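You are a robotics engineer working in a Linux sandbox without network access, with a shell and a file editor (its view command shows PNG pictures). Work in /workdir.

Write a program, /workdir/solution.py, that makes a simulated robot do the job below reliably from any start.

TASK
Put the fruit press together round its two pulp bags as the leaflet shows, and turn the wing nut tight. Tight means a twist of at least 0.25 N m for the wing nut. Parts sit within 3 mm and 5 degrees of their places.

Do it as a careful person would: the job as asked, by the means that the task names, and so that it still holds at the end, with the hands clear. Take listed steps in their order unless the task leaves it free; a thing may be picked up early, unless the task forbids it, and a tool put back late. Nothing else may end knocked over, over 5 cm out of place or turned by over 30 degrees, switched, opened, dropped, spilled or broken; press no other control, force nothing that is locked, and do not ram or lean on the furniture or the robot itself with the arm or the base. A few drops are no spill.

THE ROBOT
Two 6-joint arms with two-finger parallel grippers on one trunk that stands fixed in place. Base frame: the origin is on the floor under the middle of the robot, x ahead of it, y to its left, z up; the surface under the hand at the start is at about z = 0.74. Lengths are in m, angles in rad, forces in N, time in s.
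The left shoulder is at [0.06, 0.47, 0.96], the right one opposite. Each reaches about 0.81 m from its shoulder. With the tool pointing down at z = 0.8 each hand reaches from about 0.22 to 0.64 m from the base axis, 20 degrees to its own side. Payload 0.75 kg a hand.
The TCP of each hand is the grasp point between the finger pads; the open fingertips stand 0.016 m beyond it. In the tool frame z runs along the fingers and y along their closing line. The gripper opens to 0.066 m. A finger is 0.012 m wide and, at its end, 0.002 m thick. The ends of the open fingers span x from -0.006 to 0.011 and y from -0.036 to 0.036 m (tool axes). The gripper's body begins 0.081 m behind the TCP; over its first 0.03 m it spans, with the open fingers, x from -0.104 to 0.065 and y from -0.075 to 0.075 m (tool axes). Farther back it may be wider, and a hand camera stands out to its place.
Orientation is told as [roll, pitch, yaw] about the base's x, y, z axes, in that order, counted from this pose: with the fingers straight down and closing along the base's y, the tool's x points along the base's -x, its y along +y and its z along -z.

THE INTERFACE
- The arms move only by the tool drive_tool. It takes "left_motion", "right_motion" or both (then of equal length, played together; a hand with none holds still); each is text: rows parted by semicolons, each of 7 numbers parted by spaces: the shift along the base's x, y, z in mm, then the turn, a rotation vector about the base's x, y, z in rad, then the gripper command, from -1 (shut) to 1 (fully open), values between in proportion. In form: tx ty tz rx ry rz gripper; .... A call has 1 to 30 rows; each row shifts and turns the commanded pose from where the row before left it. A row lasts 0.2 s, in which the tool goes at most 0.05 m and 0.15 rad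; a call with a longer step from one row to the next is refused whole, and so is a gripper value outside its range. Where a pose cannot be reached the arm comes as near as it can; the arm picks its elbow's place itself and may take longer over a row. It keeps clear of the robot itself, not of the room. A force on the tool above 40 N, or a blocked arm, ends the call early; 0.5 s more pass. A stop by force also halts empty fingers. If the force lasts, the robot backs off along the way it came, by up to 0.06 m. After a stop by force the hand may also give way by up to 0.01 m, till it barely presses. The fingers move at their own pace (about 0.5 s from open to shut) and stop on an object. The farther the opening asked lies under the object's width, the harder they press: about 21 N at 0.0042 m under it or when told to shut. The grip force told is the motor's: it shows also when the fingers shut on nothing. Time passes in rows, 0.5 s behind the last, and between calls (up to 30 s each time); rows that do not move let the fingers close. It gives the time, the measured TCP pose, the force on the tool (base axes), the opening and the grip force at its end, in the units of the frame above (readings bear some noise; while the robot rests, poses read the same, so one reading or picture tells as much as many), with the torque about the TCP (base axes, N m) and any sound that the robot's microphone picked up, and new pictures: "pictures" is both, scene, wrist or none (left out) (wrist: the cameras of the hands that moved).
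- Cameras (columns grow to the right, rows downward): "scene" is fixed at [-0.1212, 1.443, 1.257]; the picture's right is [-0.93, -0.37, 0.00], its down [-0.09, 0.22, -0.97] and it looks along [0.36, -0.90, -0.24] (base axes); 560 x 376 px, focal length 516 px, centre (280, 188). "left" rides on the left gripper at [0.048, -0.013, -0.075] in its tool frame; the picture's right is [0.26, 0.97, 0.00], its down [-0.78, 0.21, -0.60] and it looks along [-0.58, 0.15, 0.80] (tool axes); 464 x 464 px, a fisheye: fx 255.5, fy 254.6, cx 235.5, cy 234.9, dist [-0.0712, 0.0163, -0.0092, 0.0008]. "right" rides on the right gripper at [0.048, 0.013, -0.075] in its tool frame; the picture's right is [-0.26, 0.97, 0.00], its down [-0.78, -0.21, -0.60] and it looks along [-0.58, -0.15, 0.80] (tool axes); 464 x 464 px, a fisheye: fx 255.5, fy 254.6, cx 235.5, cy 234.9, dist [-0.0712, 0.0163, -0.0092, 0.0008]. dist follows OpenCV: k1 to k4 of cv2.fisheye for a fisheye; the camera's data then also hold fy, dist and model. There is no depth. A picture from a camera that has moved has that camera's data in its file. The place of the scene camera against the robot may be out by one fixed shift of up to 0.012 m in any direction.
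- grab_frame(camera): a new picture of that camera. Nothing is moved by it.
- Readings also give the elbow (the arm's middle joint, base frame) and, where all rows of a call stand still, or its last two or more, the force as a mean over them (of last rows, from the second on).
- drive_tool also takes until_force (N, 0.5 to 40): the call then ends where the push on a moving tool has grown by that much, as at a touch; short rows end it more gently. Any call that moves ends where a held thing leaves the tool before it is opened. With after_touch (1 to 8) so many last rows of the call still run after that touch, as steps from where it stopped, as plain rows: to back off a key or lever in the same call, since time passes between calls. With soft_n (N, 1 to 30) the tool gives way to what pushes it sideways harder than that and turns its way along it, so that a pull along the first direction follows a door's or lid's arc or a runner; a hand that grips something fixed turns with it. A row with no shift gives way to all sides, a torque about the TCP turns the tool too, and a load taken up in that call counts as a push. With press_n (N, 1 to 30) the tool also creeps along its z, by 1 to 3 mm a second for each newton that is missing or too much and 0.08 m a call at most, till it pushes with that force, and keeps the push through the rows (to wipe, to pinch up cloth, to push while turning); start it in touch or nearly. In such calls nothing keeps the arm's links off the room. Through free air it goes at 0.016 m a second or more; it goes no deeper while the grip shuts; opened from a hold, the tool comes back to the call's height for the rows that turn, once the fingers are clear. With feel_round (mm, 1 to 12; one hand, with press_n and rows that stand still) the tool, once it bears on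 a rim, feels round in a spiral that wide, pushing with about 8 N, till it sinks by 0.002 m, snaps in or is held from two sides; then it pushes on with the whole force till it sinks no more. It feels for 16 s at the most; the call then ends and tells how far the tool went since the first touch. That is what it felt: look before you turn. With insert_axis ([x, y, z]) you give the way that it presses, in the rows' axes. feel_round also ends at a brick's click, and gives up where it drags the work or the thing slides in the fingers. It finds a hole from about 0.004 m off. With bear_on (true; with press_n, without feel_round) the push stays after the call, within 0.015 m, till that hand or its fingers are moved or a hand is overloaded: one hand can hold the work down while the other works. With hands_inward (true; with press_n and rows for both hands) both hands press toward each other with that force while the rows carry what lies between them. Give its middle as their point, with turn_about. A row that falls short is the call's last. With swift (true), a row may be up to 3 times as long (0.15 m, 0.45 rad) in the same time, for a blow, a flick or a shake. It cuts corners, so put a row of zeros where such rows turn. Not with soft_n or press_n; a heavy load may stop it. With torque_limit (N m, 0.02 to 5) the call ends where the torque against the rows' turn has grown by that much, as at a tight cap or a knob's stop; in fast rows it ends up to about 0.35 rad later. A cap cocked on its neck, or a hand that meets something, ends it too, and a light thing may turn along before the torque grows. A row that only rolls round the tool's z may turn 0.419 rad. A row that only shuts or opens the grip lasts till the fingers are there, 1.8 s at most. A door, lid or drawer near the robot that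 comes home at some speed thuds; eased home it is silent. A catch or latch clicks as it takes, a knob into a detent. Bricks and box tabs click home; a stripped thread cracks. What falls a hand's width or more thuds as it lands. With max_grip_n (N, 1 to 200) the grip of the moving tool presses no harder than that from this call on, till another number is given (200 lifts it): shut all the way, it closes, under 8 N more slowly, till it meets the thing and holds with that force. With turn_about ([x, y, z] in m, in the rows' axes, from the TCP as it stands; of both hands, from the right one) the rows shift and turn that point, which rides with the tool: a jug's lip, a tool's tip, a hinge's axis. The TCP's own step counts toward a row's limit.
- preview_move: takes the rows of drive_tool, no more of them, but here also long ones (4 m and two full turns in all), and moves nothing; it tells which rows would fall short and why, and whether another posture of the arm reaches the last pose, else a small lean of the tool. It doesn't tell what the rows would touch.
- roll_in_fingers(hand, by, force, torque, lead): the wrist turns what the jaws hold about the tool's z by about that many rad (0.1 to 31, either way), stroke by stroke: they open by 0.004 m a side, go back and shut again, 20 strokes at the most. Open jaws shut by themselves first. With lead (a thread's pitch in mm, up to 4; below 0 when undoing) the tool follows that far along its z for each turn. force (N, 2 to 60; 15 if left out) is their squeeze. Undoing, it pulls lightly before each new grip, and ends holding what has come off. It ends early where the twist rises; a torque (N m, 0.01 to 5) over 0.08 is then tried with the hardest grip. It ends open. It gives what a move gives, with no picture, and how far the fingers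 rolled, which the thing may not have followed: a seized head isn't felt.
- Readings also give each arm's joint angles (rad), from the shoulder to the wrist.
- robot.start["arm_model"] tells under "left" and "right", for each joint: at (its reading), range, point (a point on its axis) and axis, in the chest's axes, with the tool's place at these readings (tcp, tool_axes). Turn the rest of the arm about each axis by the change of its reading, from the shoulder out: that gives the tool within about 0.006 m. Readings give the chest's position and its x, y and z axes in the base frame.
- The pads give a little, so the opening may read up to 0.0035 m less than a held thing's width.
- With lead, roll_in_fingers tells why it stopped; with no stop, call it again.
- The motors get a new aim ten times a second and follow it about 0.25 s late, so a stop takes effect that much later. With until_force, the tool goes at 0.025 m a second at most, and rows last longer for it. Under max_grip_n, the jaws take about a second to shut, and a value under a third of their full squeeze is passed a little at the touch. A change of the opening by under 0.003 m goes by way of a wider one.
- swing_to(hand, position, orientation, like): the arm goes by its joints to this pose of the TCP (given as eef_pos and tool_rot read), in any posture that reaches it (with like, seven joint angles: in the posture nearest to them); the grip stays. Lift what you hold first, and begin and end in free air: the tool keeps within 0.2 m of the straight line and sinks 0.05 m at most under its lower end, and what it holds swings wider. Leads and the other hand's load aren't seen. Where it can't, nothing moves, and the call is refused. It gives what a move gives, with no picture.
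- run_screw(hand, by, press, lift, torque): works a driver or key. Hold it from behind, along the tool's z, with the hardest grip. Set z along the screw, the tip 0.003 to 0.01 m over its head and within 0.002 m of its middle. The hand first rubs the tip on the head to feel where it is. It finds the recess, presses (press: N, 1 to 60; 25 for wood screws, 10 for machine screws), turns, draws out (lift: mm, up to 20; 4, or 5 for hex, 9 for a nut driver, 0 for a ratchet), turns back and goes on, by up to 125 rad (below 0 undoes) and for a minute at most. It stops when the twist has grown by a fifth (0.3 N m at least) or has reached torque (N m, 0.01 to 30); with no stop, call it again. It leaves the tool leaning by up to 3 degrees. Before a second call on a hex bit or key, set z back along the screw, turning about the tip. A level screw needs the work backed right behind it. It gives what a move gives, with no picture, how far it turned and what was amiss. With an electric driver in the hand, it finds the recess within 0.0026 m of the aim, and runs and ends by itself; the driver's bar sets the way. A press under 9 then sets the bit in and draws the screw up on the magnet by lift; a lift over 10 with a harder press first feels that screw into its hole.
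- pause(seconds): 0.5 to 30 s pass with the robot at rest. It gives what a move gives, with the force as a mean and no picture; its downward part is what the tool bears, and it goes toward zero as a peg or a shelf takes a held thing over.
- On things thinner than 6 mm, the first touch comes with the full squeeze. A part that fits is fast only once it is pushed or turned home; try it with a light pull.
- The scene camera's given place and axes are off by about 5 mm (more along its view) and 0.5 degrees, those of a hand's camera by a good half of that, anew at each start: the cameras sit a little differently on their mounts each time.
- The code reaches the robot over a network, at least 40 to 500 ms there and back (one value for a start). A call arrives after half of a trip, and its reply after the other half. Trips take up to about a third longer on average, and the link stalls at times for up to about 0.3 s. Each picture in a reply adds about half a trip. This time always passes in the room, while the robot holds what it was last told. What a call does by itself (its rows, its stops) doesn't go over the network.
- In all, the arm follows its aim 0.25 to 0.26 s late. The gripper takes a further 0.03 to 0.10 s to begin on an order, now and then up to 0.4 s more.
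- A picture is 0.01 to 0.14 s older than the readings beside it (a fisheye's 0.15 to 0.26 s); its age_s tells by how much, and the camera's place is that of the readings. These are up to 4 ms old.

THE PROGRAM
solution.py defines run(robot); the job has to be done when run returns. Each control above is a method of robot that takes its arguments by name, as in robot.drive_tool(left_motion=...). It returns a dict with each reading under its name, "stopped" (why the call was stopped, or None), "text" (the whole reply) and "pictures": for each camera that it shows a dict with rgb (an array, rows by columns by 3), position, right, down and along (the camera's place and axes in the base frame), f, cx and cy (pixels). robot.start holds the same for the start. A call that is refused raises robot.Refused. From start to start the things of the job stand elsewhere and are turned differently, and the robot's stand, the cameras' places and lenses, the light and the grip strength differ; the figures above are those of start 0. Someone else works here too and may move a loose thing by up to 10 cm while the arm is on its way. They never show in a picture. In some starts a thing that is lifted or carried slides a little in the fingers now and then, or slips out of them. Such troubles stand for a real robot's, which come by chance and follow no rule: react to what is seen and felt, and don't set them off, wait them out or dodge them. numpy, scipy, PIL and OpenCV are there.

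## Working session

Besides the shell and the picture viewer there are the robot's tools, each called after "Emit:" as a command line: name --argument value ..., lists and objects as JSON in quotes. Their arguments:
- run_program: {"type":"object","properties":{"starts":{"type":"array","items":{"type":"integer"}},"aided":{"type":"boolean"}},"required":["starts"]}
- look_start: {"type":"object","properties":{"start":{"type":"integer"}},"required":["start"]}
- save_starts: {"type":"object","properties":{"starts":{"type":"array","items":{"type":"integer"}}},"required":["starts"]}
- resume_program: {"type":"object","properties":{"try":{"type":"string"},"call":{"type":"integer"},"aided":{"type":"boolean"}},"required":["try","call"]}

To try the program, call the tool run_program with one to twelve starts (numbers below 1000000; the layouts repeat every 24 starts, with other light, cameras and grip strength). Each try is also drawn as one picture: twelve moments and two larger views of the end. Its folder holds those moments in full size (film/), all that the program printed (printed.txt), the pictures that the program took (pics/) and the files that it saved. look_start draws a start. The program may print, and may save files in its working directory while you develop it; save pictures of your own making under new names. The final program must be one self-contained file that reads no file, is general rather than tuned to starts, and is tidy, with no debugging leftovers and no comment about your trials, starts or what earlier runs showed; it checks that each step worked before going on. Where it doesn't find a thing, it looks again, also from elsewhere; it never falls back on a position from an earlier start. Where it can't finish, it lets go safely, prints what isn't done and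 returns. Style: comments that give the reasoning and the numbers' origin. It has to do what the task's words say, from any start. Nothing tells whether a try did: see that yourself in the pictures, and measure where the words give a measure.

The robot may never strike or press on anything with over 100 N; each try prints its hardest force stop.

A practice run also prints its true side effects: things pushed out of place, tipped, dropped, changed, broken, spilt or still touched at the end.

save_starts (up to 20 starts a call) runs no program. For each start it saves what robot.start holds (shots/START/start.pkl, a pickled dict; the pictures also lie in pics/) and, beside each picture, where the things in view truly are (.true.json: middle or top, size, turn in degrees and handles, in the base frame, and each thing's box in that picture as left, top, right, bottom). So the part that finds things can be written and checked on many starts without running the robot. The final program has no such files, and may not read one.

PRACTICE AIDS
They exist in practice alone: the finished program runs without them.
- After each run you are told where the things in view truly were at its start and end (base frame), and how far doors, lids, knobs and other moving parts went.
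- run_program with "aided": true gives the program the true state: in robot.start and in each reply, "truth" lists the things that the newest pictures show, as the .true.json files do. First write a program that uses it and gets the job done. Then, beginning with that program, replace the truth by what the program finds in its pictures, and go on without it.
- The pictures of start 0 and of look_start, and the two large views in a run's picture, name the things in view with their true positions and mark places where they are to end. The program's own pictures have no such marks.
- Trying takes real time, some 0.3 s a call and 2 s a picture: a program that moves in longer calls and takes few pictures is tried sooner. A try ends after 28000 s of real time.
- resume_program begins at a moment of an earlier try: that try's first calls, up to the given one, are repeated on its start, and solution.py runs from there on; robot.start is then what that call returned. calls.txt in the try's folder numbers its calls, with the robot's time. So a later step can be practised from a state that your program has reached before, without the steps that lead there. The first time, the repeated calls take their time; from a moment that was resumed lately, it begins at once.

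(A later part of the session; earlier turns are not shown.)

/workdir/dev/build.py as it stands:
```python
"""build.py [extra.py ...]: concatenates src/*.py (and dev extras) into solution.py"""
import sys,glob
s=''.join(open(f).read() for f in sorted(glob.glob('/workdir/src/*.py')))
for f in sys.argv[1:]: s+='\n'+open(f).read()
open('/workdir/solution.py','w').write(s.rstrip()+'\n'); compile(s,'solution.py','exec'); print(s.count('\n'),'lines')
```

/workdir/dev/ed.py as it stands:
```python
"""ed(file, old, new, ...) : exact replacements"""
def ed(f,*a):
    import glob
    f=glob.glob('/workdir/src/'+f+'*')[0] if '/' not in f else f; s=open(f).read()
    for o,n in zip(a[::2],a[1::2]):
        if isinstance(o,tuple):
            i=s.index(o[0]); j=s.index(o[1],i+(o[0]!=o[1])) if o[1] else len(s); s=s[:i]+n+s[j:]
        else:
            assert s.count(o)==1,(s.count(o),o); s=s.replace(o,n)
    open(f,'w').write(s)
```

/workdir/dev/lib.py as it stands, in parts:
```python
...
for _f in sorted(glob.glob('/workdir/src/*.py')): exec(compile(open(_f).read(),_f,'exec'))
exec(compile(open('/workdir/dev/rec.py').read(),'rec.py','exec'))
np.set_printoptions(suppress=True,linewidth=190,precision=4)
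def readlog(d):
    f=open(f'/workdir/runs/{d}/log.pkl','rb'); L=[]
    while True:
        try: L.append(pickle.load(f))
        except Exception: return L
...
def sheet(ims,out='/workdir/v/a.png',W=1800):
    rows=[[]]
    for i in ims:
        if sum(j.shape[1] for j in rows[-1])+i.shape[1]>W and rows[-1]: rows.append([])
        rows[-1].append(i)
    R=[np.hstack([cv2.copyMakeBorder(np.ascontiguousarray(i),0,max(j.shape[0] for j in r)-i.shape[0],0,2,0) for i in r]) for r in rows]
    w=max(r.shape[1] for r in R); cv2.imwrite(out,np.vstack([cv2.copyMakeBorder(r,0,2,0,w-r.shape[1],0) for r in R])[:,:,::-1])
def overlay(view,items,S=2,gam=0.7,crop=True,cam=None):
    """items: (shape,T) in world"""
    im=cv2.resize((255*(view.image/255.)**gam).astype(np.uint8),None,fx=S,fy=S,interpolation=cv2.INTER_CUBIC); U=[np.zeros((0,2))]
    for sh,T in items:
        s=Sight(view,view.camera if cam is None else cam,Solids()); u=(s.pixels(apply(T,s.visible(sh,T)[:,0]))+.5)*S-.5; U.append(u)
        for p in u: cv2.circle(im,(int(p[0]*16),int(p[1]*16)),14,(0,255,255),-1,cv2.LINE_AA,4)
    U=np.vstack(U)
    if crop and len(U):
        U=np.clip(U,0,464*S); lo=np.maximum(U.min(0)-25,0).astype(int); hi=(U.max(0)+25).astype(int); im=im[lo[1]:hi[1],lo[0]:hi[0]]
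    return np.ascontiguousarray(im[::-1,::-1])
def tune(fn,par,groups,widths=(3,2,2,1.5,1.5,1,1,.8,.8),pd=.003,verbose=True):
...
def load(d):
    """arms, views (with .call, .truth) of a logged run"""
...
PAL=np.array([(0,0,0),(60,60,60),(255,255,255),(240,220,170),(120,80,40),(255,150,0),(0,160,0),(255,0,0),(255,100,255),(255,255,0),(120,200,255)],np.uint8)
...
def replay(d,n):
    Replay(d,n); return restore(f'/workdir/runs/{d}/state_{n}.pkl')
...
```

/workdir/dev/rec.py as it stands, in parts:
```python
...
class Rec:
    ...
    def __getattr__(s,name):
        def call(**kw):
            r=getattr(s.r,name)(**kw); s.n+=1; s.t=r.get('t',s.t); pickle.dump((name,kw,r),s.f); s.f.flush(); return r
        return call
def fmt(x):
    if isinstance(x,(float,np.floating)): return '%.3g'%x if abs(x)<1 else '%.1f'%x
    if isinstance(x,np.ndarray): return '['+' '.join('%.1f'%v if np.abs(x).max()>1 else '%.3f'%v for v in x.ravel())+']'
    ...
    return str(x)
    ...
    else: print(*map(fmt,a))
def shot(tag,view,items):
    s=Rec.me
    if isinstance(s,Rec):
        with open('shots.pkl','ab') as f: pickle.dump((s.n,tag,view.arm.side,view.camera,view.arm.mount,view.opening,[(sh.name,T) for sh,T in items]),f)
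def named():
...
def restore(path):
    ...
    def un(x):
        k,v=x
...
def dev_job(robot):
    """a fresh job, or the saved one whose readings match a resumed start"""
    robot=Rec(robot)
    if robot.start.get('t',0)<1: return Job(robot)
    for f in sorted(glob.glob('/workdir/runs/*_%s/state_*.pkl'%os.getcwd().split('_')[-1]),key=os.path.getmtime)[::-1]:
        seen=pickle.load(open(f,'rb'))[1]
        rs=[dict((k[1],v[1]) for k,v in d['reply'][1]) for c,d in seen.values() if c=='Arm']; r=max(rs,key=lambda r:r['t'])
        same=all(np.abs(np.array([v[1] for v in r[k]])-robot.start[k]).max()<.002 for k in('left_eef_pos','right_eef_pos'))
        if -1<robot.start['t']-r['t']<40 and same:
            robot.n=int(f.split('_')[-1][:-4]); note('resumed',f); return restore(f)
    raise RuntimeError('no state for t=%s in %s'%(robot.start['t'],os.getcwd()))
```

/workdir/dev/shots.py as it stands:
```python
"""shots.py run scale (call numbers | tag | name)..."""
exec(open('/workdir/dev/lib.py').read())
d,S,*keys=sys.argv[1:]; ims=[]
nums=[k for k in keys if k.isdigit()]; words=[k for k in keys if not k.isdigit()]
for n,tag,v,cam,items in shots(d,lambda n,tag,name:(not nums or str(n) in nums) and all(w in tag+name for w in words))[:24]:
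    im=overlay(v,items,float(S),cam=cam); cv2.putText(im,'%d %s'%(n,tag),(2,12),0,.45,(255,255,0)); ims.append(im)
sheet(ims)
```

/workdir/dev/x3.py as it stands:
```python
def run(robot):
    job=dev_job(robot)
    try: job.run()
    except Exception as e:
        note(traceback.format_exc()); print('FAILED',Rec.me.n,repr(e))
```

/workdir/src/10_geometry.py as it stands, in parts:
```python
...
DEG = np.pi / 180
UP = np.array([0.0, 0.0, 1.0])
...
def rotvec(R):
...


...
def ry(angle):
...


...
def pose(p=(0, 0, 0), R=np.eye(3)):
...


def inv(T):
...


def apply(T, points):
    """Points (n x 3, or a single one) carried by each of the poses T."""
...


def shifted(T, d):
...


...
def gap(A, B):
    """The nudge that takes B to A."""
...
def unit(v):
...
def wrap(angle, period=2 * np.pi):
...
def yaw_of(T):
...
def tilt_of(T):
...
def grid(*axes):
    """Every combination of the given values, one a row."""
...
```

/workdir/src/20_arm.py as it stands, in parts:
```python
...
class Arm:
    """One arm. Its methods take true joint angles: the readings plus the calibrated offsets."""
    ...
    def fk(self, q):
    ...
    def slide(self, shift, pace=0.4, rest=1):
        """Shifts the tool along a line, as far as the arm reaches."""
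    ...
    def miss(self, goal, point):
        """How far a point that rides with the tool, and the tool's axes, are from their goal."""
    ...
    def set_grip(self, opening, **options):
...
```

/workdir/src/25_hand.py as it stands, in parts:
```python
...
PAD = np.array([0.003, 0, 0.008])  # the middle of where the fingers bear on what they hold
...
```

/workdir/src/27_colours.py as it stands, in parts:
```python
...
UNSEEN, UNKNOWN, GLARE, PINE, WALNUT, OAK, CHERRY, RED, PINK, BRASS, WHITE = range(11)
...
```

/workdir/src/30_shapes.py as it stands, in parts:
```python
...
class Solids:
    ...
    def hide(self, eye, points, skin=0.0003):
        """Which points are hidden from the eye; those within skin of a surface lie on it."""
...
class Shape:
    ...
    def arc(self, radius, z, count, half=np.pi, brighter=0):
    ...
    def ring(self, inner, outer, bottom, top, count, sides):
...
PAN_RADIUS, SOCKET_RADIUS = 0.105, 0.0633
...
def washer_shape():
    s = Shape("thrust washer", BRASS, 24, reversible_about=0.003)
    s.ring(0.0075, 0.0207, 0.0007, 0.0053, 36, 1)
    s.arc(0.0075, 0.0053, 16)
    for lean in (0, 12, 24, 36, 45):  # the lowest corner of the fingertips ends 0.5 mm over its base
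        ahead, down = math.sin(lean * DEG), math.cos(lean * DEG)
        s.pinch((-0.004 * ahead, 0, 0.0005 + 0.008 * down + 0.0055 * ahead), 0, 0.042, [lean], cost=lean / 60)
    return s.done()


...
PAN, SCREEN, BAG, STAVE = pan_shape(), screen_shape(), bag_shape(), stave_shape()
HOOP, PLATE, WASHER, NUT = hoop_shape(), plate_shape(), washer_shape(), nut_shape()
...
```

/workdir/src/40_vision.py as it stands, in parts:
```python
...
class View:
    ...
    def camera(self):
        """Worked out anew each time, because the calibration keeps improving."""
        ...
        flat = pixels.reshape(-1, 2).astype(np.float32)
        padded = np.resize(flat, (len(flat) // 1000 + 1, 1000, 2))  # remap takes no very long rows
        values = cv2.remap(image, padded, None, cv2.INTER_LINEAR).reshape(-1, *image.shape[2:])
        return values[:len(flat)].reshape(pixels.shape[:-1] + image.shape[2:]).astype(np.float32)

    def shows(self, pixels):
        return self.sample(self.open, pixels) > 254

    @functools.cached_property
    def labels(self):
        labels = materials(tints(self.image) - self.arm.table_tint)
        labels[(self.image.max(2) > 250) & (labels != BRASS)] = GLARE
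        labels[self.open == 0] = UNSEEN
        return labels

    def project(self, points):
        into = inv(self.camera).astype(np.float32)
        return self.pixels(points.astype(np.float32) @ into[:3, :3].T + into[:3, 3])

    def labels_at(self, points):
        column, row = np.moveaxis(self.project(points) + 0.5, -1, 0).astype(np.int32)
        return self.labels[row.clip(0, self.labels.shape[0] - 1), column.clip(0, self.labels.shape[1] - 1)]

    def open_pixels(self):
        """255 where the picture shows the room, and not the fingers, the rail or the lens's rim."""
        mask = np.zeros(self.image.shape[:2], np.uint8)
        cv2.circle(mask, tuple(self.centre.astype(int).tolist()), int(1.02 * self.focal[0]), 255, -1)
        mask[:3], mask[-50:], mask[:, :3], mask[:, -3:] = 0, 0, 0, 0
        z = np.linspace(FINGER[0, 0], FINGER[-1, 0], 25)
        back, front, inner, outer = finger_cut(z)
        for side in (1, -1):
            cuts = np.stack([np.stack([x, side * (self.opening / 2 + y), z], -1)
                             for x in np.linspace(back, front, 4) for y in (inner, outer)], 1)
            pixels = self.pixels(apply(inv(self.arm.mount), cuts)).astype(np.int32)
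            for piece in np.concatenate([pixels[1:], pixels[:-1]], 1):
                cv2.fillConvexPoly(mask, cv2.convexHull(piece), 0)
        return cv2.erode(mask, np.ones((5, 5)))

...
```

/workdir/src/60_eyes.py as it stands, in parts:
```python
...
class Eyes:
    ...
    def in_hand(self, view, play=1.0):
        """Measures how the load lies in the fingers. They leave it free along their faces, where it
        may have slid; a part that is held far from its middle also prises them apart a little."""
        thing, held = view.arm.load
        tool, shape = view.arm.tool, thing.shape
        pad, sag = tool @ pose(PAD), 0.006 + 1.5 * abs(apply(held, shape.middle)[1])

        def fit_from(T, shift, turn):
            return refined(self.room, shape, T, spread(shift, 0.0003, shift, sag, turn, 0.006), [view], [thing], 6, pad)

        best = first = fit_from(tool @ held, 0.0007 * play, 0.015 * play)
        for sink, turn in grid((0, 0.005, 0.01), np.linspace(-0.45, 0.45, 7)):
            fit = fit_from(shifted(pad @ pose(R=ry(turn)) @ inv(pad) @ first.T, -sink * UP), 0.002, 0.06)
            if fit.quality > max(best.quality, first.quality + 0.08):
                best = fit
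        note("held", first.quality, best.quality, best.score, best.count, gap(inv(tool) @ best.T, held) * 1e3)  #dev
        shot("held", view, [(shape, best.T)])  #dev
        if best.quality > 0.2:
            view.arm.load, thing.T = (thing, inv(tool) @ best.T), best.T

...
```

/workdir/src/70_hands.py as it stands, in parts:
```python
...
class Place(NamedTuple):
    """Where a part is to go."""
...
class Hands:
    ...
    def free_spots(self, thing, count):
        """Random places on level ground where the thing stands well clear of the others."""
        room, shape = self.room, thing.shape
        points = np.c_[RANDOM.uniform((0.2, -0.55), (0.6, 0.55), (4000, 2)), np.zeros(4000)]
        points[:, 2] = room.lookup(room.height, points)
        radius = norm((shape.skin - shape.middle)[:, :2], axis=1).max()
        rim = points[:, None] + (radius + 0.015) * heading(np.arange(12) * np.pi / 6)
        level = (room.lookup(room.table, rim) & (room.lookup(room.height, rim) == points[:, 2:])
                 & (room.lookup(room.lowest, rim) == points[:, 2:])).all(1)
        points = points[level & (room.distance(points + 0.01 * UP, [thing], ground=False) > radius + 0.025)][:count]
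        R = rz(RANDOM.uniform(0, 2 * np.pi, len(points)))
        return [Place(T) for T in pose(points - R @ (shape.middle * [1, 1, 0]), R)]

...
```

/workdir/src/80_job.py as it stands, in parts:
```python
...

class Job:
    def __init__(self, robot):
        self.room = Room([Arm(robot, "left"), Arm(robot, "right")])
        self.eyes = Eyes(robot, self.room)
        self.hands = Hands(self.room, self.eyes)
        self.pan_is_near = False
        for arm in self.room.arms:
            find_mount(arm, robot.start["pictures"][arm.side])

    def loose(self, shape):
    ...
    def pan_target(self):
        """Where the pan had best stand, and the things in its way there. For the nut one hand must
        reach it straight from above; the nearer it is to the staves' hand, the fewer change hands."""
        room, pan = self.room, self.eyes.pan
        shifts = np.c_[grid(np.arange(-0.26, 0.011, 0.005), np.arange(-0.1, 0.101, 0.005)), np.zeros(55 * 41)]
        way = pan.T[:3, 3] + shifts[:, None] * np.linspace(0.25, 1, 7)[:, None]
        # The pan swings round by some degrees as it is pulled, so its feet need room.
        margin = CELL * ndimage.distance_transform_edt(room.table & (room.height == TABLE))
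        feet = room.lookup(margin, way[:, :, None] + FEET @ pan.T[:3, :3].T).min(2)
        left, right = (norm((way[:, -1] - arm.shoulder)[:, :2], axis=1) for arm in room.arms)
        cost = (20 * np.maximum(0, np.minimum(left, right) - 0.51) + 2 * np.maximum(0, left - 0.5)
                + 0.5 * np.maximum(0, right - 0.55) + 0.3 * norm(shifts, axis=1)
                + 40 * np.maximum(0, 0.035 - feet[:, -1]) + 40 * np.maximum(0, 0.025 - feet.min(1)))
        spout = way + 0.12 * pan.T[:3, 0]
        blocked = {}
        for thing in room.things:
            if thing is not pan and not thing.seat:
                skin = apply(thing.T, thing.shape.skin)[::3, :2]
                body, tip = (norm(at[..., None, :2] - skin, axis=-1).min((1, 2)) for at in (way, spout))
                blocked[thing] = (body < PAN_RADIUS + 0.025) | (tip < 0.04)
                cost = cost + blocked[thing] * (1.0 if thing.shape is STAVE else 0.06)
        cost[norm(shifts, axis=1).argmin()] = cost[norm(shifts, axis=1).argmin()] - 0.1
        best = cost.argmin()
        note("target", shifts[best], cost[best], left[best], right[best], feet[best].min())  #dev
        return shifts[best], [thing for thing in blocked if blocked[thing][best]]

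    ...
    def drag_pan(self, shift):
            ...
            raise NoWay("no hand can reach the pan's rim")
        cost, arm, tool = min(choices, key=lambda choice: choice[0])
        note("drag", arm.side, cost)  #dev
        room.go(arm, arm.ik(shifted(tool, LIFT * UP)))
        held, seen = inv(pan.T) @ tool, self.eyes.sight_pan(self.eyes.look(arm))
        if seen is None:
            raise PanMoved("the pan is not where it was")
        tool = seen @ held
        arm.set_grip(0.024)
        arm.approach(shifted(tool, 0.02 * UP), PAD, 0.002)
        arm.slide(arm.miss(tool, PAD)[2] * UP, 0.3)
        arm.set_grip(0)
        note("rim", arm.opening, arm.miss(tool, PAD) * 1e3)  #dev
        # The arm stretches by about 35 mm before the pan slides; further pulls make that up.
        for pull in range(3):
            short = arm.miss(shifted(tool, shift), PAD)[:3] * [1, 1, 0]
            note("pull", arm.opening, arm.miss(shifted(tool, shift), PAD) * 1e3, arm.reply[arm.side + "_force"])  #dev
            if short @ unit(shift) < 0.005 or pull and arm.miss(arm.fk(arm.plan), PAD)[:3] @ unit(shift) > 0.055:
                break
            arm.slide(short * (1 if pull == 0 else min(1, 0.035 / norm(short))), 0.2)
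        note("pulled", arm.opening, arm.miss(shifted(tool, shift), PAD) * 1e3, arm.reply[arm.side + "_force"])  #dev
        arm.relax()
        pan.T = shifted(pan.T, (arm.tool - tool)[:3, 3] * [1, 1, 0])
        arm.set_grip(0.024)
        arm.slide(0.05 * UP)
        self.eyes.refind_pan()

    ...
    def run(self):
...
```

View /workdir/start0/pics/000_scene.png

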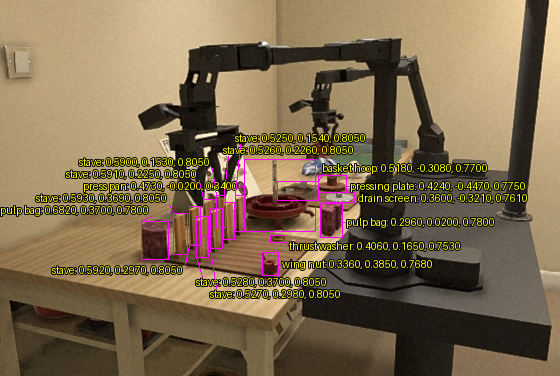

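```bash
cd /workdir && cat > dev/t.py <<'E'
exec(open('/workdir/dev/lib.py').read())
for d in ('016_start2','016_start17','016_start20'):
    L=readlog(d)
    for i in (-2,-1):
        n,kw,r=L[i]; print(d,n,{k:(v[:200] if isinstance(v,str) else v) for k,v in kw.items()}); print(r['text'][:900]); print()
E
python dev/t.py; for k in 14 17 20; do grep -v -e miss -e '^ ' runs/016_start$k/notes.txt | cut -c1-200 | tail -22; done; python dev/shots.py 016_start2 2 93 101 105 107
```

```text
016_start2 drive_tool {'left_motion': '-6.548982 -1.552702 5.777441 -0.008695 -0.007347 -0.001154 -1.000000;-6.643906 -1.318448 5.673522 -0.008857 -0.007147 -0.001150 -1.000000;-6.936525 0.332065 -0.241976 0.000290 0.000099 0.000091 -1.000'}
t: 268.6
left_eef_pos: [0.246, 0.0964, 0.8085]
left_tool_rot: [0.0, -0.024, 1.136]
left_force: [20.6, -5.7, -6.3]
left_wrist_torque: [-0.19, -0.59, 0.38]
left_opening: 0.0046
left_finger_force: 33.6
left_joint angles: [1.119, 0.473, 0.0, 1.791, -0.024, 0.892, 2.269]
left_elbow: [0.1431, 0.2992, 1.2001]
right_eef_pos: [0.2023, -0.7311, 1.1069]
right_tool_rot: [-0.035, -0.024, -1.108]
right_force: [0.0, -0.3, 0.7]
right_wrist_torque: [0.01, 0.04, 0.01]
right_opening: 0.066
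right_finger_force: 0.0
right_joint angles: [-1.045, -0.211, 0.0, 1.646, -0.037, 1.684, 0.056]
right_elbow: [0.0578, -0.4661, 1.266]
left joints allow a turn about the tool's z of: [5.236, -0.698]
chest position: [0.0003, -0.0001, 0.96]
chest axes: [[1.0, 0.0, -0.0004], [0.0, 1.0, 0.0], [0.0004, 0.0, 1.0]]

016_start2 drive_tool {'left_motion': '-5.692558 -1.161625 -0.038032 0.000165 -0.000081 0.000006 -1.000000;-5.697991 -1.077589 -0.038451 0.000166 -0.000083 0.000007 -1.000000;-5.690625 -1.162351 -0.030397 0.000157 -0.000088 0.000004 -1.000'}
t: 269.4
left_eef_pos: [0.2434, 0.0961, 0.8085]
left_tool_rot: [0.001, -0.025, 1.132]
left_force: [19.6, -5.2, -6.7]
left_wrist_torque: [-0.13, -0.45, 0.41]
left_opening: 0.0046
left_finger_force: 32.5
left_joint angles: [1.124, 0.471, 0.0, 1.792, -0.023, 0.894, 2.269]
left_elbow: [0.1419, 0.2989, 1.2]
left hand out of reach, approached as far as the arm can: row 1 (row 1: the arm would meet the robot's body; short by 0.004 m and 0.0 rad)
right_eef_pos: [0.2023, -0.7311, 1.1069]
right_tool_rot: [-0.035, -0.024, -1.108]
right_force: [0.1, -0.2, 0.1]
right_wrist_torque: [0.0, 0.0, 0.01]
right_opening: 0.066
right_finger_force: 0.0
right_joint angles: [-1.045, -0.211, 0.0, 1.646, -0.037, 1.684, 0.056]
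right_elbow: [0.0578, -0.4661, 1.266]
left joints allow a turn about the tool's z of: [0.0, -0.698]
chest position: [0.0004, -0.0001, 0.96]
chest axes: [[1.0, 0.0, -0.0004], [0.0, 1.0, 0.0], [

016_start17 drive_tool {'right_motion': '-5.842709 0.992488 -0.074220 -0.000518 0.000558 -0.000118 -1.000000;-5.841167 0.905609 -0.075352 -0.000524 0.000552 -0.000118 -1.000000;-5.842963 0.989661 -0.065308 -0.000525 0.000557 -0.000101 -1.000'}
t: 248.7
left_eef_pos: [0.2074, 0.7335, 1.1006]
left_tool_rot: [0.04, -0.026, 1.033]
left_force: [1.6, 1.9, 0.6]
left_wrist_torque: [0.01, -0.04, 0.08]
left_opening: 0.0661
left_finger_force: 0.1
left_joint angles: [-1.035, -0.201, 0.0, 1.656, -0.04, 1.662, -0.007]
left_elbow: [0.0589, 0.4691, 1.266]
right_eef_pos: [0.2461, -0.0749, 0.8158]
right_tool_rot: [-0.002, 0.04, -1.534]
right_force: [21.5, 3.8, -2.0]
right_wrist_torque: [0.03, -0.48, -0.03]
right_opening: 0.0038
right_finger_force: 33.1
right_joint angles: [1.121, 0.482, 0.0, 1.745, 0.026, 0.88, 2.639]
right_elbow: [0.143, -0.297, 1.198]
right joints allow a turn about the tool's z of: [0.175, 0.0]
chest position: [0.0003, 0.0, 0.96]
chest axes: [[1.0, 0.0, -0.0004], [0.0, 1.0, 0.0], [0.0004, 0.0, 1.0]]

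016_start17 drive_tool {'right_motion': '-9.070287 2.285612 -0.029808 -0.000800 0.000923 -0.000024 -1.000000;-4.753811 0.462344 -2.323155 -0.005497 0.002083 -0.000003 -1.000000;-4.752986 0.396221 -2.317537 -0.005535 0.001970 -0.000004 -1.000'}
t: 249.6
left_eef_pos: [0.2073, 0.7335, 1.1006]
left_tool_rot: [0.04, -0.026, 1.033]
left_force: [2.1, 1.4, 0.8]
left_wrist_torque: [0.04, -0.09, 0.04]
left_opening: 0.0661
left_finger_force: 0.1
left_joint angles: [-1.035, -0.201, 0.0, 1.656, -0.04, 1.662, -0.007]
left_elbow: [0.0589, 0.4691, 1.266]
right_eef_pos: [0.2442, -0.0748, 0.8159]
right_tool_rot: [-0.004, 0.04, -1.533]
right_force: [20.7, 2.2, 0.4]
right_wrist_torque: [-0.25, -0.53, -0.07]
right_opening: 0.0036
right_finger_force: 32.8
right_joint angles: [1.126, 0.48, 0.0, 1.747, 0.028, 0.88, 2.639]
right_elbow: [0.1431, -0.297, 1.199]
right hand out of reach, approached as far as the arm can: row 1 (row 1: the arm would meet the robot's body; short by 0.009 m and 0.0 rad)
right joints allow a turn about the tool's z of: [0.175, 0.0]
chest position: [0.0004, 0.0, 0.96]
chest axes: [[1.0, 0.0, -0.0004], [0.0, 1.0, 0.0], [0.0004

016_start20 drive_tool {'left_motion': '-6.908276 -0.705736 -0.099608 0.000615 0.000384 0.000209 -1.000000;-6.900286 -0.595143 -0.101769 0.000618 0.000374 0.000208 -1.000000;-6.906526 -0.704349 -0.088469 0.000616 0.000378 0.000180 -1.000000'}
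t: 372.4
left_eef_pos: [0.2505, 0.0046, 0.8094]
left_tool_rot: [0.007, 0.026, 1.38]
left_force: [16.6, -9.1, -6.1]
left_wrist_torque: [-0.32, -0.64, -0.08]
left_opening: 0.0046
left_finger_force: 33.3
left_joint angles: [1.173, 0.688, 0.0, 1.388, 0.024, 1.047, 2.541]
left_elbow: [0.1521, 0.252, 1.1539]
right_eef_pos: [0.209, -0.7235, 1.1012]
right_tool_rot: [0.005, 0.016, -1.056]
right_force: [2.8, -3.0, 1.1]
right_wrist_torque: [-0.02, -0.01, 0.05]
right_opening: 0.066
right_finger_force: 0.1
right_joint angles: [-1.044, -0.197, 0.0, 1.651, 0.005, 1.705, 0.012]
right_elbow: [0.0601, -0.4699, 1.266]
left joints allow a turn about the tool's z of: [5.585, -0.524]
chest position: [0.0001, -0.0001, 0.9601]
chest axes: [[1.0, 0.0, -0.0004], [0.0, 1.0, 0.0001], [0.0004, -0.0001, 1.0]]

016_start20 drive_tool {'left_motion': '-4.255472 -2.248753 -3.746223 0.006064 0.002178 -0.000162 -1.000000;-4.296391 -2.173009 -3.769753 0.006101 0.002068 -0.000161 -1.000000;-8.862844 -3.393516 0.029895 0.000766 0.000423 -0.000144 -1.0000'}
t: 373.6
left_eef_pos: [0.2445, 0.0041, 0.8095]
left_tool_rot: [0.012, 0.014, 1.393]
left_force: [11.7, 6.4, -3.0]
left_wrist_torque: [-0.21, -0.44, 0.06]
left_opening: 0.0046
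left_finger_force: 33.1
left_joint angles: [1.187, 0.689, 0.0, 1.382, 0.021, 1.063, 2.569]
left_elbow: [0.149, 0.25, 1.1531]
left hand out of reach, approached as far as the arm can: row 3 (row 3: the arm would meet the robot's body; short by 0.009 m and 0.0 rad)
right_eef_pos: [0.2089, -0.7235, 1.1013]
right_tool_rot: [0.005, 0.016, -1.056]
right_force: [2.5, -2.2, 1.2]
right_wrist_torque: [0.03, 0.0, 0.06]
right_opening: 0.066
right_finger_force: 0.1
right_joint angles: [-1.044, -0.197, 0.0, 1.651, 0.005, 1.705, 0.012]
right_elbow: [0.0601, -0.4699, 1.266]
left joints allow a turn about the tool's z of: [0.0, -0.349]
chest position: [0.0001, -0.0, 0.9601]
chest axes: [[1.0, 0.0, -0.0003], [0.0, 1.0, 0.0], [0.0003

50 pan 0.696 805 [-1.2 -2.2 -1.2 -5.5 -1.4 -1.7]
52 pan 0.742 813 [0.7 0.6 0.3 2.3 -2.9 2.7]
54 pan 0.711 817 [1.2 0.4 -0.6 5.7 0.5 3.4]
58 pan 0.689 830 [-13.2 -27.4 7.0 -58.4 40.4 -42.2]
60 pan 0.689 815 [3.1 0.7 0.2 -2.7 -0.5 -0.8]
62 pan 0.695 822 [0.2 -2.7 -0.1 -0.3 2.1 -3.4]
64 pan 0.705 812 [1.2 -0.9 1.2 -0.1 -0.6 0.5]
66 pan 0.699 814 [0.0 -0.9 -0.1 1.7 -5.9 2.1]
68 pan 0.685 805 [0.3 -1.4 1.1 -3.7 -1.2 -0.4]
68 stock ((stave 0.561) (stave 0.516) (stave 0.437) (stave 0.43) (stave 0.371) (stave 0.31) (stave 0.318) (stave 0.253) (p bag 0.539) (p bag 0.494) (asher 0.424)) ()
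76 stock ((stave 0.384) (stave 0.392) (p bag 0.582) (stave 0.499) (stave 0.302) (stave 0.367) (stave 0.34) (stave 0.295) (p bag 0.435) (asher 0.361)) (stave)
135 stock ((p bag 0.47) ( hoop 0.475) (stave 0.478) (stave 0.47) (stave 0.462) (stave 0.358) (stave 0.405) (stave 0.324) (stave 0.314) (stave 0.256) (p bag 0.481) (asher 0.492)) ()
135 checkpoint found t 298.9
135 target [-0.190 0.030 0.000] 0.477 0.515 0.617 0.025
138 pick thrust washer left 1 0.514 0.771 70 [0.2 0.3 1.8 -11.5 -13.1 -5.3]
142 down [-0.8 0.3 -0.4 5.7 -0.9 0.1]
143 down [-0.7 0.1 -0.2 4.5 -2.7 0.9]
144 shut 0.041 0.042 [-0.9 0.4 -0.2 4.1 -1.8 -2.1]
146 held 0.253 0.253 0.711 59 [1.3 -0.0 -4.7 4.5 41.9 -0.1]
146 Traceback (most recent call last):
<run_path>.NoWay: no room to put the thrust washer down

53 pan 0.737 815 [1.2 0.8 -0.5 6.1 7.1 0.4]
55 pan 0.754 795 [0.5 0.2 -0.3 4.1 6.4 0.4]
59 pan 0.724 806 [3.4 8.0 -9.2 23.2 -44.9 16.3]
61 pan 0.729 827 [1.6 5.3 -2.9 5.6 7.2 6.2]
63 pan 0.737 808 [4.0 -1.6 1.8 -0.9 -6.7 3.5]
65 pan 0.716 822 [0.7 -0.5 0.6 -7.7 -6.5 -2.3]
67 pan 0.766 807 [-0.1 -0.5 0.0 1.3 -0.4 -1.8]
69 pan 0.721 796 [0.2 -0.2 -0.2 3.4 -2.9 -0.4]
69 stock ((stave 0.494) (stave 0.476) (stave 0.414) (stave 0.384) (stave 0.341) (stave 0.27) (stave 0.252) (stave 0.234) (p bag 0.544) (p bag 0.495) ( hoop 0.517)) ()
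78 stock ((p bag 0.563) ( hoop 0.517) (stave 0.533) (stave 0.482) (stave 0.509) (stave 0.449) (stave 0.327) (stave 0.28) (stave 0.185) (stave 0.235) (p bag 0.498)) ()
87 stock ((p bag 0.591) ( hoop 0.514) (stave 0.463) (stave 0.396) (stave 0.503) (stave 0.418) (stave 0.437) (stave 0.387) (stave 0.301) (stave 0.262) (p bag 0.534)) ()
87 checkpoint found t 206.2
87 target [-0.190 -0.030 0.000] 0.236 0.589 0.498 0.0381
87 drag right 0.0375
91 pan 0.766 328 [-0.7 1.4 1.9 5.4 4.9 1.8]
96 rim 0.0052 [-1.4 1.2 0.4 -0.1 0.2 -3.1]
96 pull 0.0052 [-191.4 -28.8 0.4 -0.1 0.2 -3.1] (5.1 6.0 4.3)
97 pull 0.0038 [-44.3 7.4 -5.4 -20.2 45.5 50.1] (21.8 6.6 -5.8)
98 pull 0.0038 [-17.8 4.6 -6.7 -21.6 44.8 78.2] (21.5 3.8 -2.0)
99 Traceback (most recent call last):
<run_path>.Trouble: the right arm stopped (out of reach)

135 stock ((stave 0.53) (stave 0.455) (stave 0.548) (p bag 0.474) (p bag 0.511) (stave 0.47) (stave 0.424) (stave 0.361) (stave 0.353) (stave 0.354)) ()
135 checkpoint found t 276.9
135 target [-0.175 -0.005 0.000] 0.222 0.581 0.51 0.035
135 drag right 0
139 pan 0.817 534 [0.7 -0.9 1.2 4.2 -0.8 1.3]
145 rim 0.0057 [0.2 0.6 -0.2 -0.7 -1.1 5.9]
145 pull 0.0057 [-174.8 -4.4 -0.2 -0.7 -1.1 5.9] (-3.6 -4.1 3.6)
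146 pull 0.0048 [-42.6 14.9 -1.2 -4.2 31.7 59.8] (19.5 7.2 -5.3)
147 pull 0.0048 [-27.8 8.8 -1.6 -2.3 40.2 93.6] (18.4 -4.3 -7.1)
147 pulled 0.0048 [-27.8 8.8 -1.6 -2.3 40.2 93.6] (18.4 -4.3 -7.1)
155 pan 0.851 764 [18.6 -42.5 -0.1 6.7 -2.5 -24.0]
155 pan 0.83 768 [-0.2 -0.1 0.1 3.1 -3.5 -0.4]
155 target [-0.030 0.010 0.000] 0.172 0.581 0.507 0.035
155 drag left 0
160 pan 0.78 317 [-0.6 0.4 2.4 -7.8 0.7 -2.7]
164 rim 0.0059 [-0.1 1.2 -0.5 2.9 0.6 -15.1]
164 pull 0.0059 [-30.1 11.2 -0.5 2.9 0.6 -15.1] (0.2 -2.1 5.6)
165 pull 0.0048 [-27.5 -2.8 -0.8 24.5 24.9 -39.6] (16.8 -18.8 -7.5)
166 pull 0.0046 [-17.6 -6.9 -1.1 21.0 38.3 -60.7] (16.6 -9.1 -6.1)
167 Traceback (most recent call last):
<run_path>.Trouble: the left arm stopped (out of reach)
```

View /workdir/v/a.png

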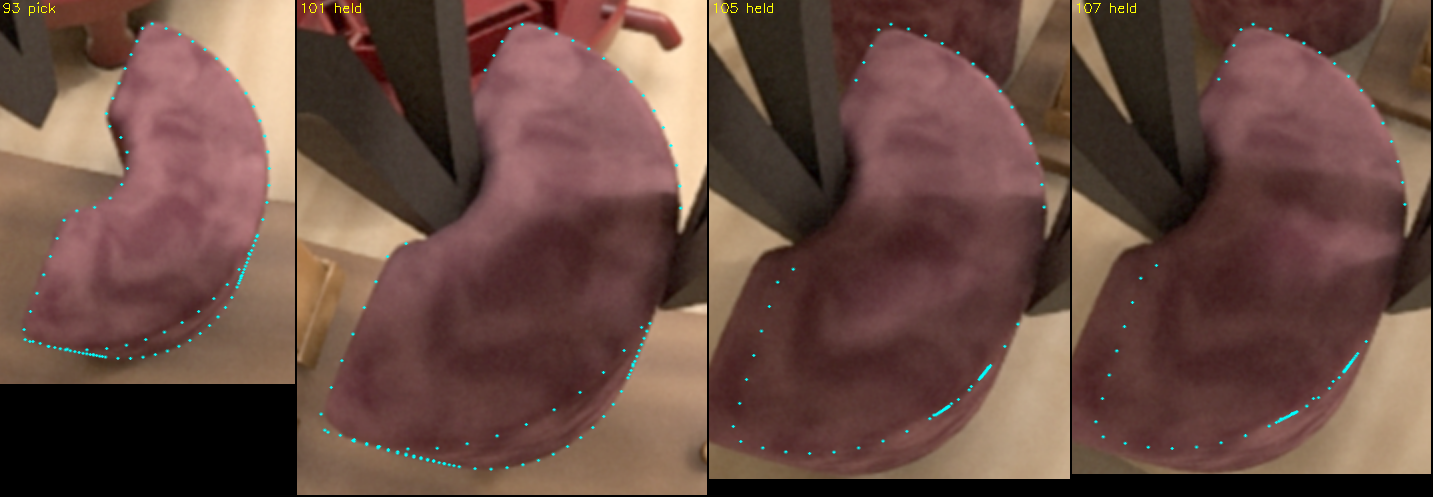

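```bash
cd /workdir && cat > dev/t.py <<'E'
exec(open('/workdir/dev/lib.py').read())
job=replay('016_start2',89)
_r=refined
def refined(*a,**k):
    f=_r(*a,**k)
    if Rec.me.n in(101,105): OUT.append((Rec.me.n,f.quality,f.score,f.count,f.colour,rotvec(f.T[:3,:3]).round(2))); VV[Rec.me.n]=a[4][0]
    return f
OUT=[];VV={}
try: job.run()
except Exception as e: print(repr(e))
for n in (101,105):
    O=[o for o in OUT if o[0]==n]; print(fmt(O[0]))
    for o in sorted(O[1:],key=lambda o:-o[1])[:6]: print('   ',fmt(o))
sheet([np.ascontiguousarray(x[::-1,::-1]) for v in VV.values() for x in (v.image,PAL[v.labels])],W=1900)
E
python dev/t.py | cut -c1-150 | grep -v -e miss -e down
```

```text
89 checkpoint found t 0
89 target [-0.180 0.010 0.000] 0.114 0.5 0.55 0.04
93 pick pulp bag left 36 0.597 0.797 110 [0.9 0.7 1.1 -12.0 -8.4 10.1]
99 shut 0.0391 0.039 [-1.0 -0.5 0.4 -4.6 2.7 4.3]
101 held 0.467 0.467 0.782 82 [0.3 -1.4 -1.4 -3.8 -8.7 5.9]
101 put pulp bag left False 0.0218 0
105 held 0.388 0.475 0.701 74 [-17.0 0.6 6.3 -15.1 -200.6 2.2]
105 put pulp bag left False 0.0145 0
107 held 0.479 0.479 0.708 74 [-0.1 -0.0 0.9 -1.7 9.7 -0.6]
116 target [-0.180 0.010 0.000] 0.0541 0.5 0.55 0.04
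116 drag left 0.873
120 pan 0.841 328 [-0.6 0.5 1.4 -0.3 -2.4 0.9]
124 rim 0.0053 [-0.7 0.0 0.4 -4.0 5.1 4.2]
124 pull 0.0053 [-180.7 10.0 0.4 -4.0 5.1 4.2] (-1.6 3.9 4.1)
125 pull 0.0046 [-46.4 -9.3 -2.0 17.4 31.9 -87.4] (20.6 -5.7 -6.3)
Trouble('the left arm stopped (out of reach)')
(101 0.467 0.782 82 0.816 [-0.0 0.0 3.0])
    (101 0.529 0.832 92 0.843 [-0.0 0.0 3.0])
    (101 0.509 0.8 92 0.843 [-0.0 0.0 3.0])
    (101 0.505 0.794 92 0.843 [-0.0 -0.0 3.0])
    (101 0.5 0.789 72 0.897 [-0.0 0.2 3.0])
    (101 0.489 0.773 80 0.87 [-0.0 0.0 3.0])
    (101 0.483 0.81 81 0.816 [-0.0 0.0 3.0])
(105 0.388 0.722 81 0.736 [-0.0 -0.0 -3.0])
    (105 0.475 0.701 74 0.951 [0.0 -0.3 -3.0])
    (105 0.447 0.695 75 0.901 [0.0 -0.3 -3.0])
    (105 0.412 0.743 80 0.762 [-0.0 -0.0 -3.0])
    (105 0.404 0.594 75 0.951 [0.0 -0.3 -3.0])
    (105 0.396 0.713 81 0.762 [-0.0 -0.0 -3.0])
    (105 0.394 0.707 81 0.762 [-0.0 -0.0 -3.0])
```

View /workdir/v/a.png

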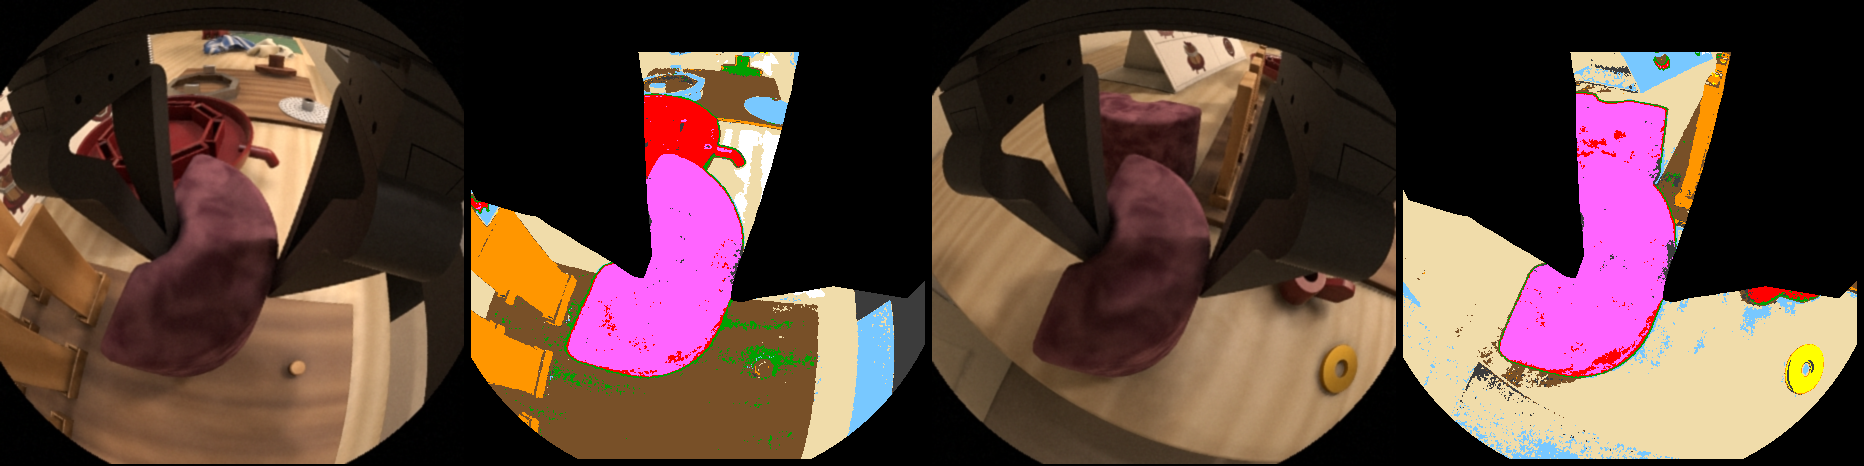

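```bash
cd /workdir && cat > dev/t.py <<'E'
exec(open('/workdir/dev/lib.py').read())
def note(*a): pass
_d=Arm.drive
def drive(s,aims,*a,**k):
    first=s.aim
    try: _d(s,aims,*a,**k)
    except Trouble: print('stopped from',s.fk(first)[:3,3],'rows',[s.fk(q)[0,3].round(3) for q in aims],s.reply['text'].split('row ')[1][:4]); raise
Arm.drive=drive
for d,n in (('016_start2',89),('016_start17',87),('016_start20',135)):
    job=replay(d,n)
    try: job.run()
    except Exception as e: print(repr(e))
E
python dev/t.py | cut -c1-150; python dev/shots.py 016_start14 4 washer
```

```text
stopped from [0.2013 0.0799 0.8186] rows [np.float64(0.19), np.float64(0.179), np.float64(0.167)] 1 (
Trouble('the left arm stopped (out of reach)')
stopped from [ 0.1932 -0.057   0.8231] rows [np.float64(0.184), np.float64(0.175)] 1 (
Trouble('the right arm stopped (out of reach)')
stopped from [ 0.206  -0.0109  0.8261] rows [np.float64(0.197), np.float64(0.189)] 3 (
Trouble('the left arm stopped (out of reach)')
```

View /workdir/v/a.png

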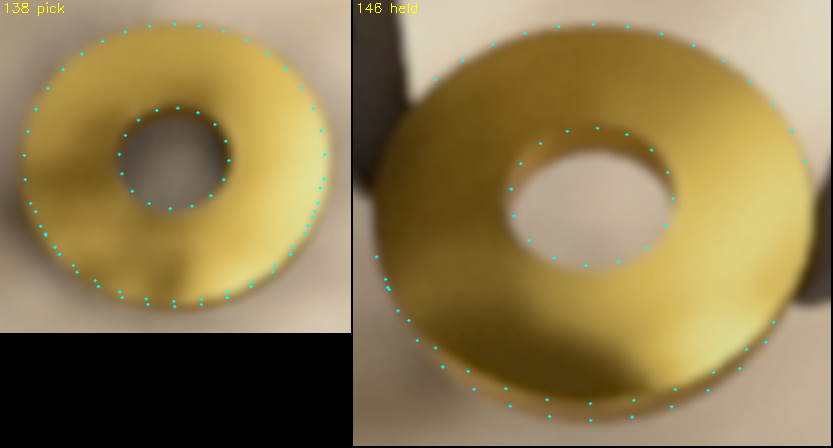

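```bash
cd /workdir && cat > dev/e1.py <<'E'
exec(open('dev/ed.py').read())
ed('30','s.ring(0.0075, 0.0207, 0.0007, 0.0053, 36, 1)\n    s.arc(0.0075, 0.0053, 16)','s.ring(0.0078, 0.0212, 0.0005, 0.0055, 36, 1)\n    s.arc(0.0078, 0.0055, 16)')
ed('40','''    def open_pixels(self):''','''    @functools.cached_property
    def rays(self):
        """Far points behind every fourth pixel that shows the room, in the camera's axes, and their labels."""
        rows, columns = 4 * np.array(np.nonzero(self.open[::4, ::4]))
        flat, angles = (np.c_[columns, rows] - self.centre) / self.focal, np.linspace(0, 1.5, 100)
        angle = np.interp(norm(flat, axis=1), angles * np.polyval(self.bend, angles ** 2), angles)[:, None]
        return 0.5 * np.c_[unit(flat) * np.sin(angle), np.cos(angle)], self.labels[rows, columns]

    def cover(self, shape, T):
        """How many pixels of its own material a part at T would cover, less those of the ground."""
        camera, (points, labels) = inv(T) @ self.camera, self.rays
        labels = labels[shape.solids.hide(camera[:3, 3], apply(camera, points))]
        return (labels == shape.material).sum() - np.isin(labels, (PINE, WALNUT)).sum()

    def open_pixels(self):''')
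ed('60',('        best = first = fit_from','        shot("held"'),'''        fits = [fit_from(tool @ held, 0.0007 * play, 0.015 * play)]
        for sink, turn in grid((0, 0.005, 0.01), np.linspace(-0.45, 0.45, 7)):
            fits.append(fit_from(shifted(pad @ pose(R=ry(turn)) @ inv(pad) @ fits[0].T, -sink * UP), 0.002, 0.06))
        cover = np.array([max(view.cover(shape, fit.T), 1) for fit in fits])
        merit = np.array([fit.score for fit in fits]) + cover / cover.max()
        merit[0] += 0.12  # it has mostly not slid at all
        best = fits[merit.argmax()]
        note("held", merit.argmax(), merit[0] - 0.12, merit[1:].max(), best.quality, best.score, best.count, gap(inv(tool) @ best.T, held) * 1e3)  #dev
''')
ed('70','return [Place(T) for T in','return [Place(T, drop=0.004) for T in')
ed('80','''        cost = (20 * np.maximum(0, np.minimum(left, right) - 0.51) + 2 * np.maximum(0, left - 0.5)
''','''        cost = (20 * np.maximum(0, np.minimum(left, right) - 0.51) + 2 * np.maximum(0, left - 0.5)
                + 100 * np.maximum(0, NEAREST_PULL + STRETCH + PAN_RADIUS - way[:, -1, 0])
''','''class Job:
''','''# The robot refuses to aim a low hand nearer to its bench than this, and in pulling the pan the hand
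# trails its aim by the stretch (20 N at 0.5 N a mm).
NEAREST_PULL, STRETCH = 0.204, 0.04


class Job:
''',('        # The arm stretches by about','        note("pulled"'),'''        for pull in range(3):  # further pulls make up for the stretch
            short = arm.miss(shifted(tool, shift), PAD)[:3] * [1, 1, 0]
            note("pull", arm.opening, arm.miss(shifted(tool, shift), PAD) * 1e3, arm.reply[arm.side + "_force"])  #dev
            if short @ unit(shift) < 0.005 or arm.miss(arm.fk(arm.plan), PAD)[:3] @ unit(shift) > 1.4 * STRETCH:
                break
            share = (arm.fk(arm.aim)[0, 3] - NEAREST_PULL) / max(-short[0], 0.001)
            arm.slide(short * np.clip(share, 0, min(1, STRETCH / norm(short)) if pull else 1), 0.2)
''','''        cost[norm(shifts, axis=1).argmin()] = cost[norm(shifts, axis=1).argmin()] - 0.1
''','''        cost[norm(shifts, axis=1).argmin()] -= 0.1 + 0.3 * self.pulls  # a small gain is not worth another pull
''','''        self.pan_is_near = False
        for arm''','''        self.pan_is_near, self.pulls = False, 0
        for arm''','''        arm.set_grip(0.024)
        arm.slide(0.05 * UP)
''','''        self.pulls += 1
        arm.set_grip(0.024)
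        arm.slide(0.05 * UP)
''')
ed('dev/rec.py','''s.t=r.get('t',s.t);''','''s.t=r.get('t',s.t); s.truth=r.get('truth') or s.truth;''','''    me=None
''','''    me=None; truth=None
''','''    if isinstance(s,Rec):
''','''    for sh,T in items:
        c=apply(T,CENTRES[sh]); tt=[t for t in getattr(s,'truth',None) or [] if t['name'] in(sh.name,'press '+sh.name)] if isinstance(s,Rec) else []
        if tt:
            t=min(tt,key=lambda t:norm(t['centre']-c)); period=2*np.pi/len([a for a in sh.alike if a[2,2]>0])
            note('   true',tag,(t['centre']-c)*1e3,'yaw',round(wrap((t['yaw']+{PAN:-90,BAG:90,STAVE:90,HOOP:-90}.get(sh,0))*DEG-yaw_of(T),period)/DEG),'tilt',t['tilt'],round(tilt_of(T)/DEG,1))
    if isinstance(s,Rec):
''','''def shot(''','''CENTRES={PAN:(.0155,0,.1),BAG:(.0275,0,.04),STAVE:(0,0,.055),HOOP:(0,0,.0205),SCREEN:(0,0,.011),PLATE:(0,0,.025),WASHER:(0,0,.003),NUT:(0,0,.018)}
def shot(''',"note('resumed',f); return restore(f)","note('resumed',f); job=restore(f); [job.__dict__.setdefault(k,v) for k,v in dict(pulls=0,pan_is_near=False).items()]; return job")
E
python dev/e1.py && python dev/build.py dev/rec.py dev/x3.py && python - <<'E'
import json
print(json.load(open('/workdir/shots/2/pics/000_scene.true.json'))['things'][:3])
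E
grep -n "truth" -r runs/007_start2/printed.txt | head -3; python - <<'E'
import pickle,glob
for d in sorted(glob.glob('/workdir/runs/0*/log.pkl')):
    r=pickle.load(open(d,'rb'))[2]
    if 'truth' in r: print(d,type(r['truth']),str(r['truth'])[:400]); break
E
```

```text
1970 lines
[{'name': 'press pan', 'centre': [0.45, 0.02, 0.84], 'size': [0.21, 0.241, 0.2], 'yaw': -90.0, 'tilt': 0, 'foot_top_z': [0.74, 0.94], 'box': [222, 87, 316, 176]}, {'name': 'drain screen', 'centre': [0.277, -0.183, 0.761], 'size': [0.105, 0.105, 0.022], 'yaw': -133.0, 'tilt': 0, 'foot_top_z': [0.75, 0.772], 'box': [320, 117, 355, 133]}, {'name': 'pulp bag', 'centre': [0.623, 0.427, 0.78], 'size': [0.103, 0.049, 0.08], 'yaw': 0.0, 'tilt': 0, 'foot_top_z': [0.74, 0.82], 'box': [113, 216, 174, 267]}]
/workdir/runs/004_start1/log.pkl <class 'list'> [{'name': 'press pan', 'centre': [0.494, -0.039, 0.84], 'size': [0.21, 0.241, 0.2], 'yaw': -91.0, 'tilt': 0, 'foot_top_z': [0.74, 0.94]}, {'name': 'drain screen', 'centre': [0.367, -0.238, 0.761], 'size': [0.105, 0.105, 0.022], 'yaw': 85.0, 'tilt': 0, 'foot_top_z': [0.75, 0.772]}, {'name': 'pulp bag', 'centre': [0.31, 0.062, 0.783], 'size': [0.103, 0.049, 0.08], 'yaw': 101.0, 'tilt': 8, 'foot_top_
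```

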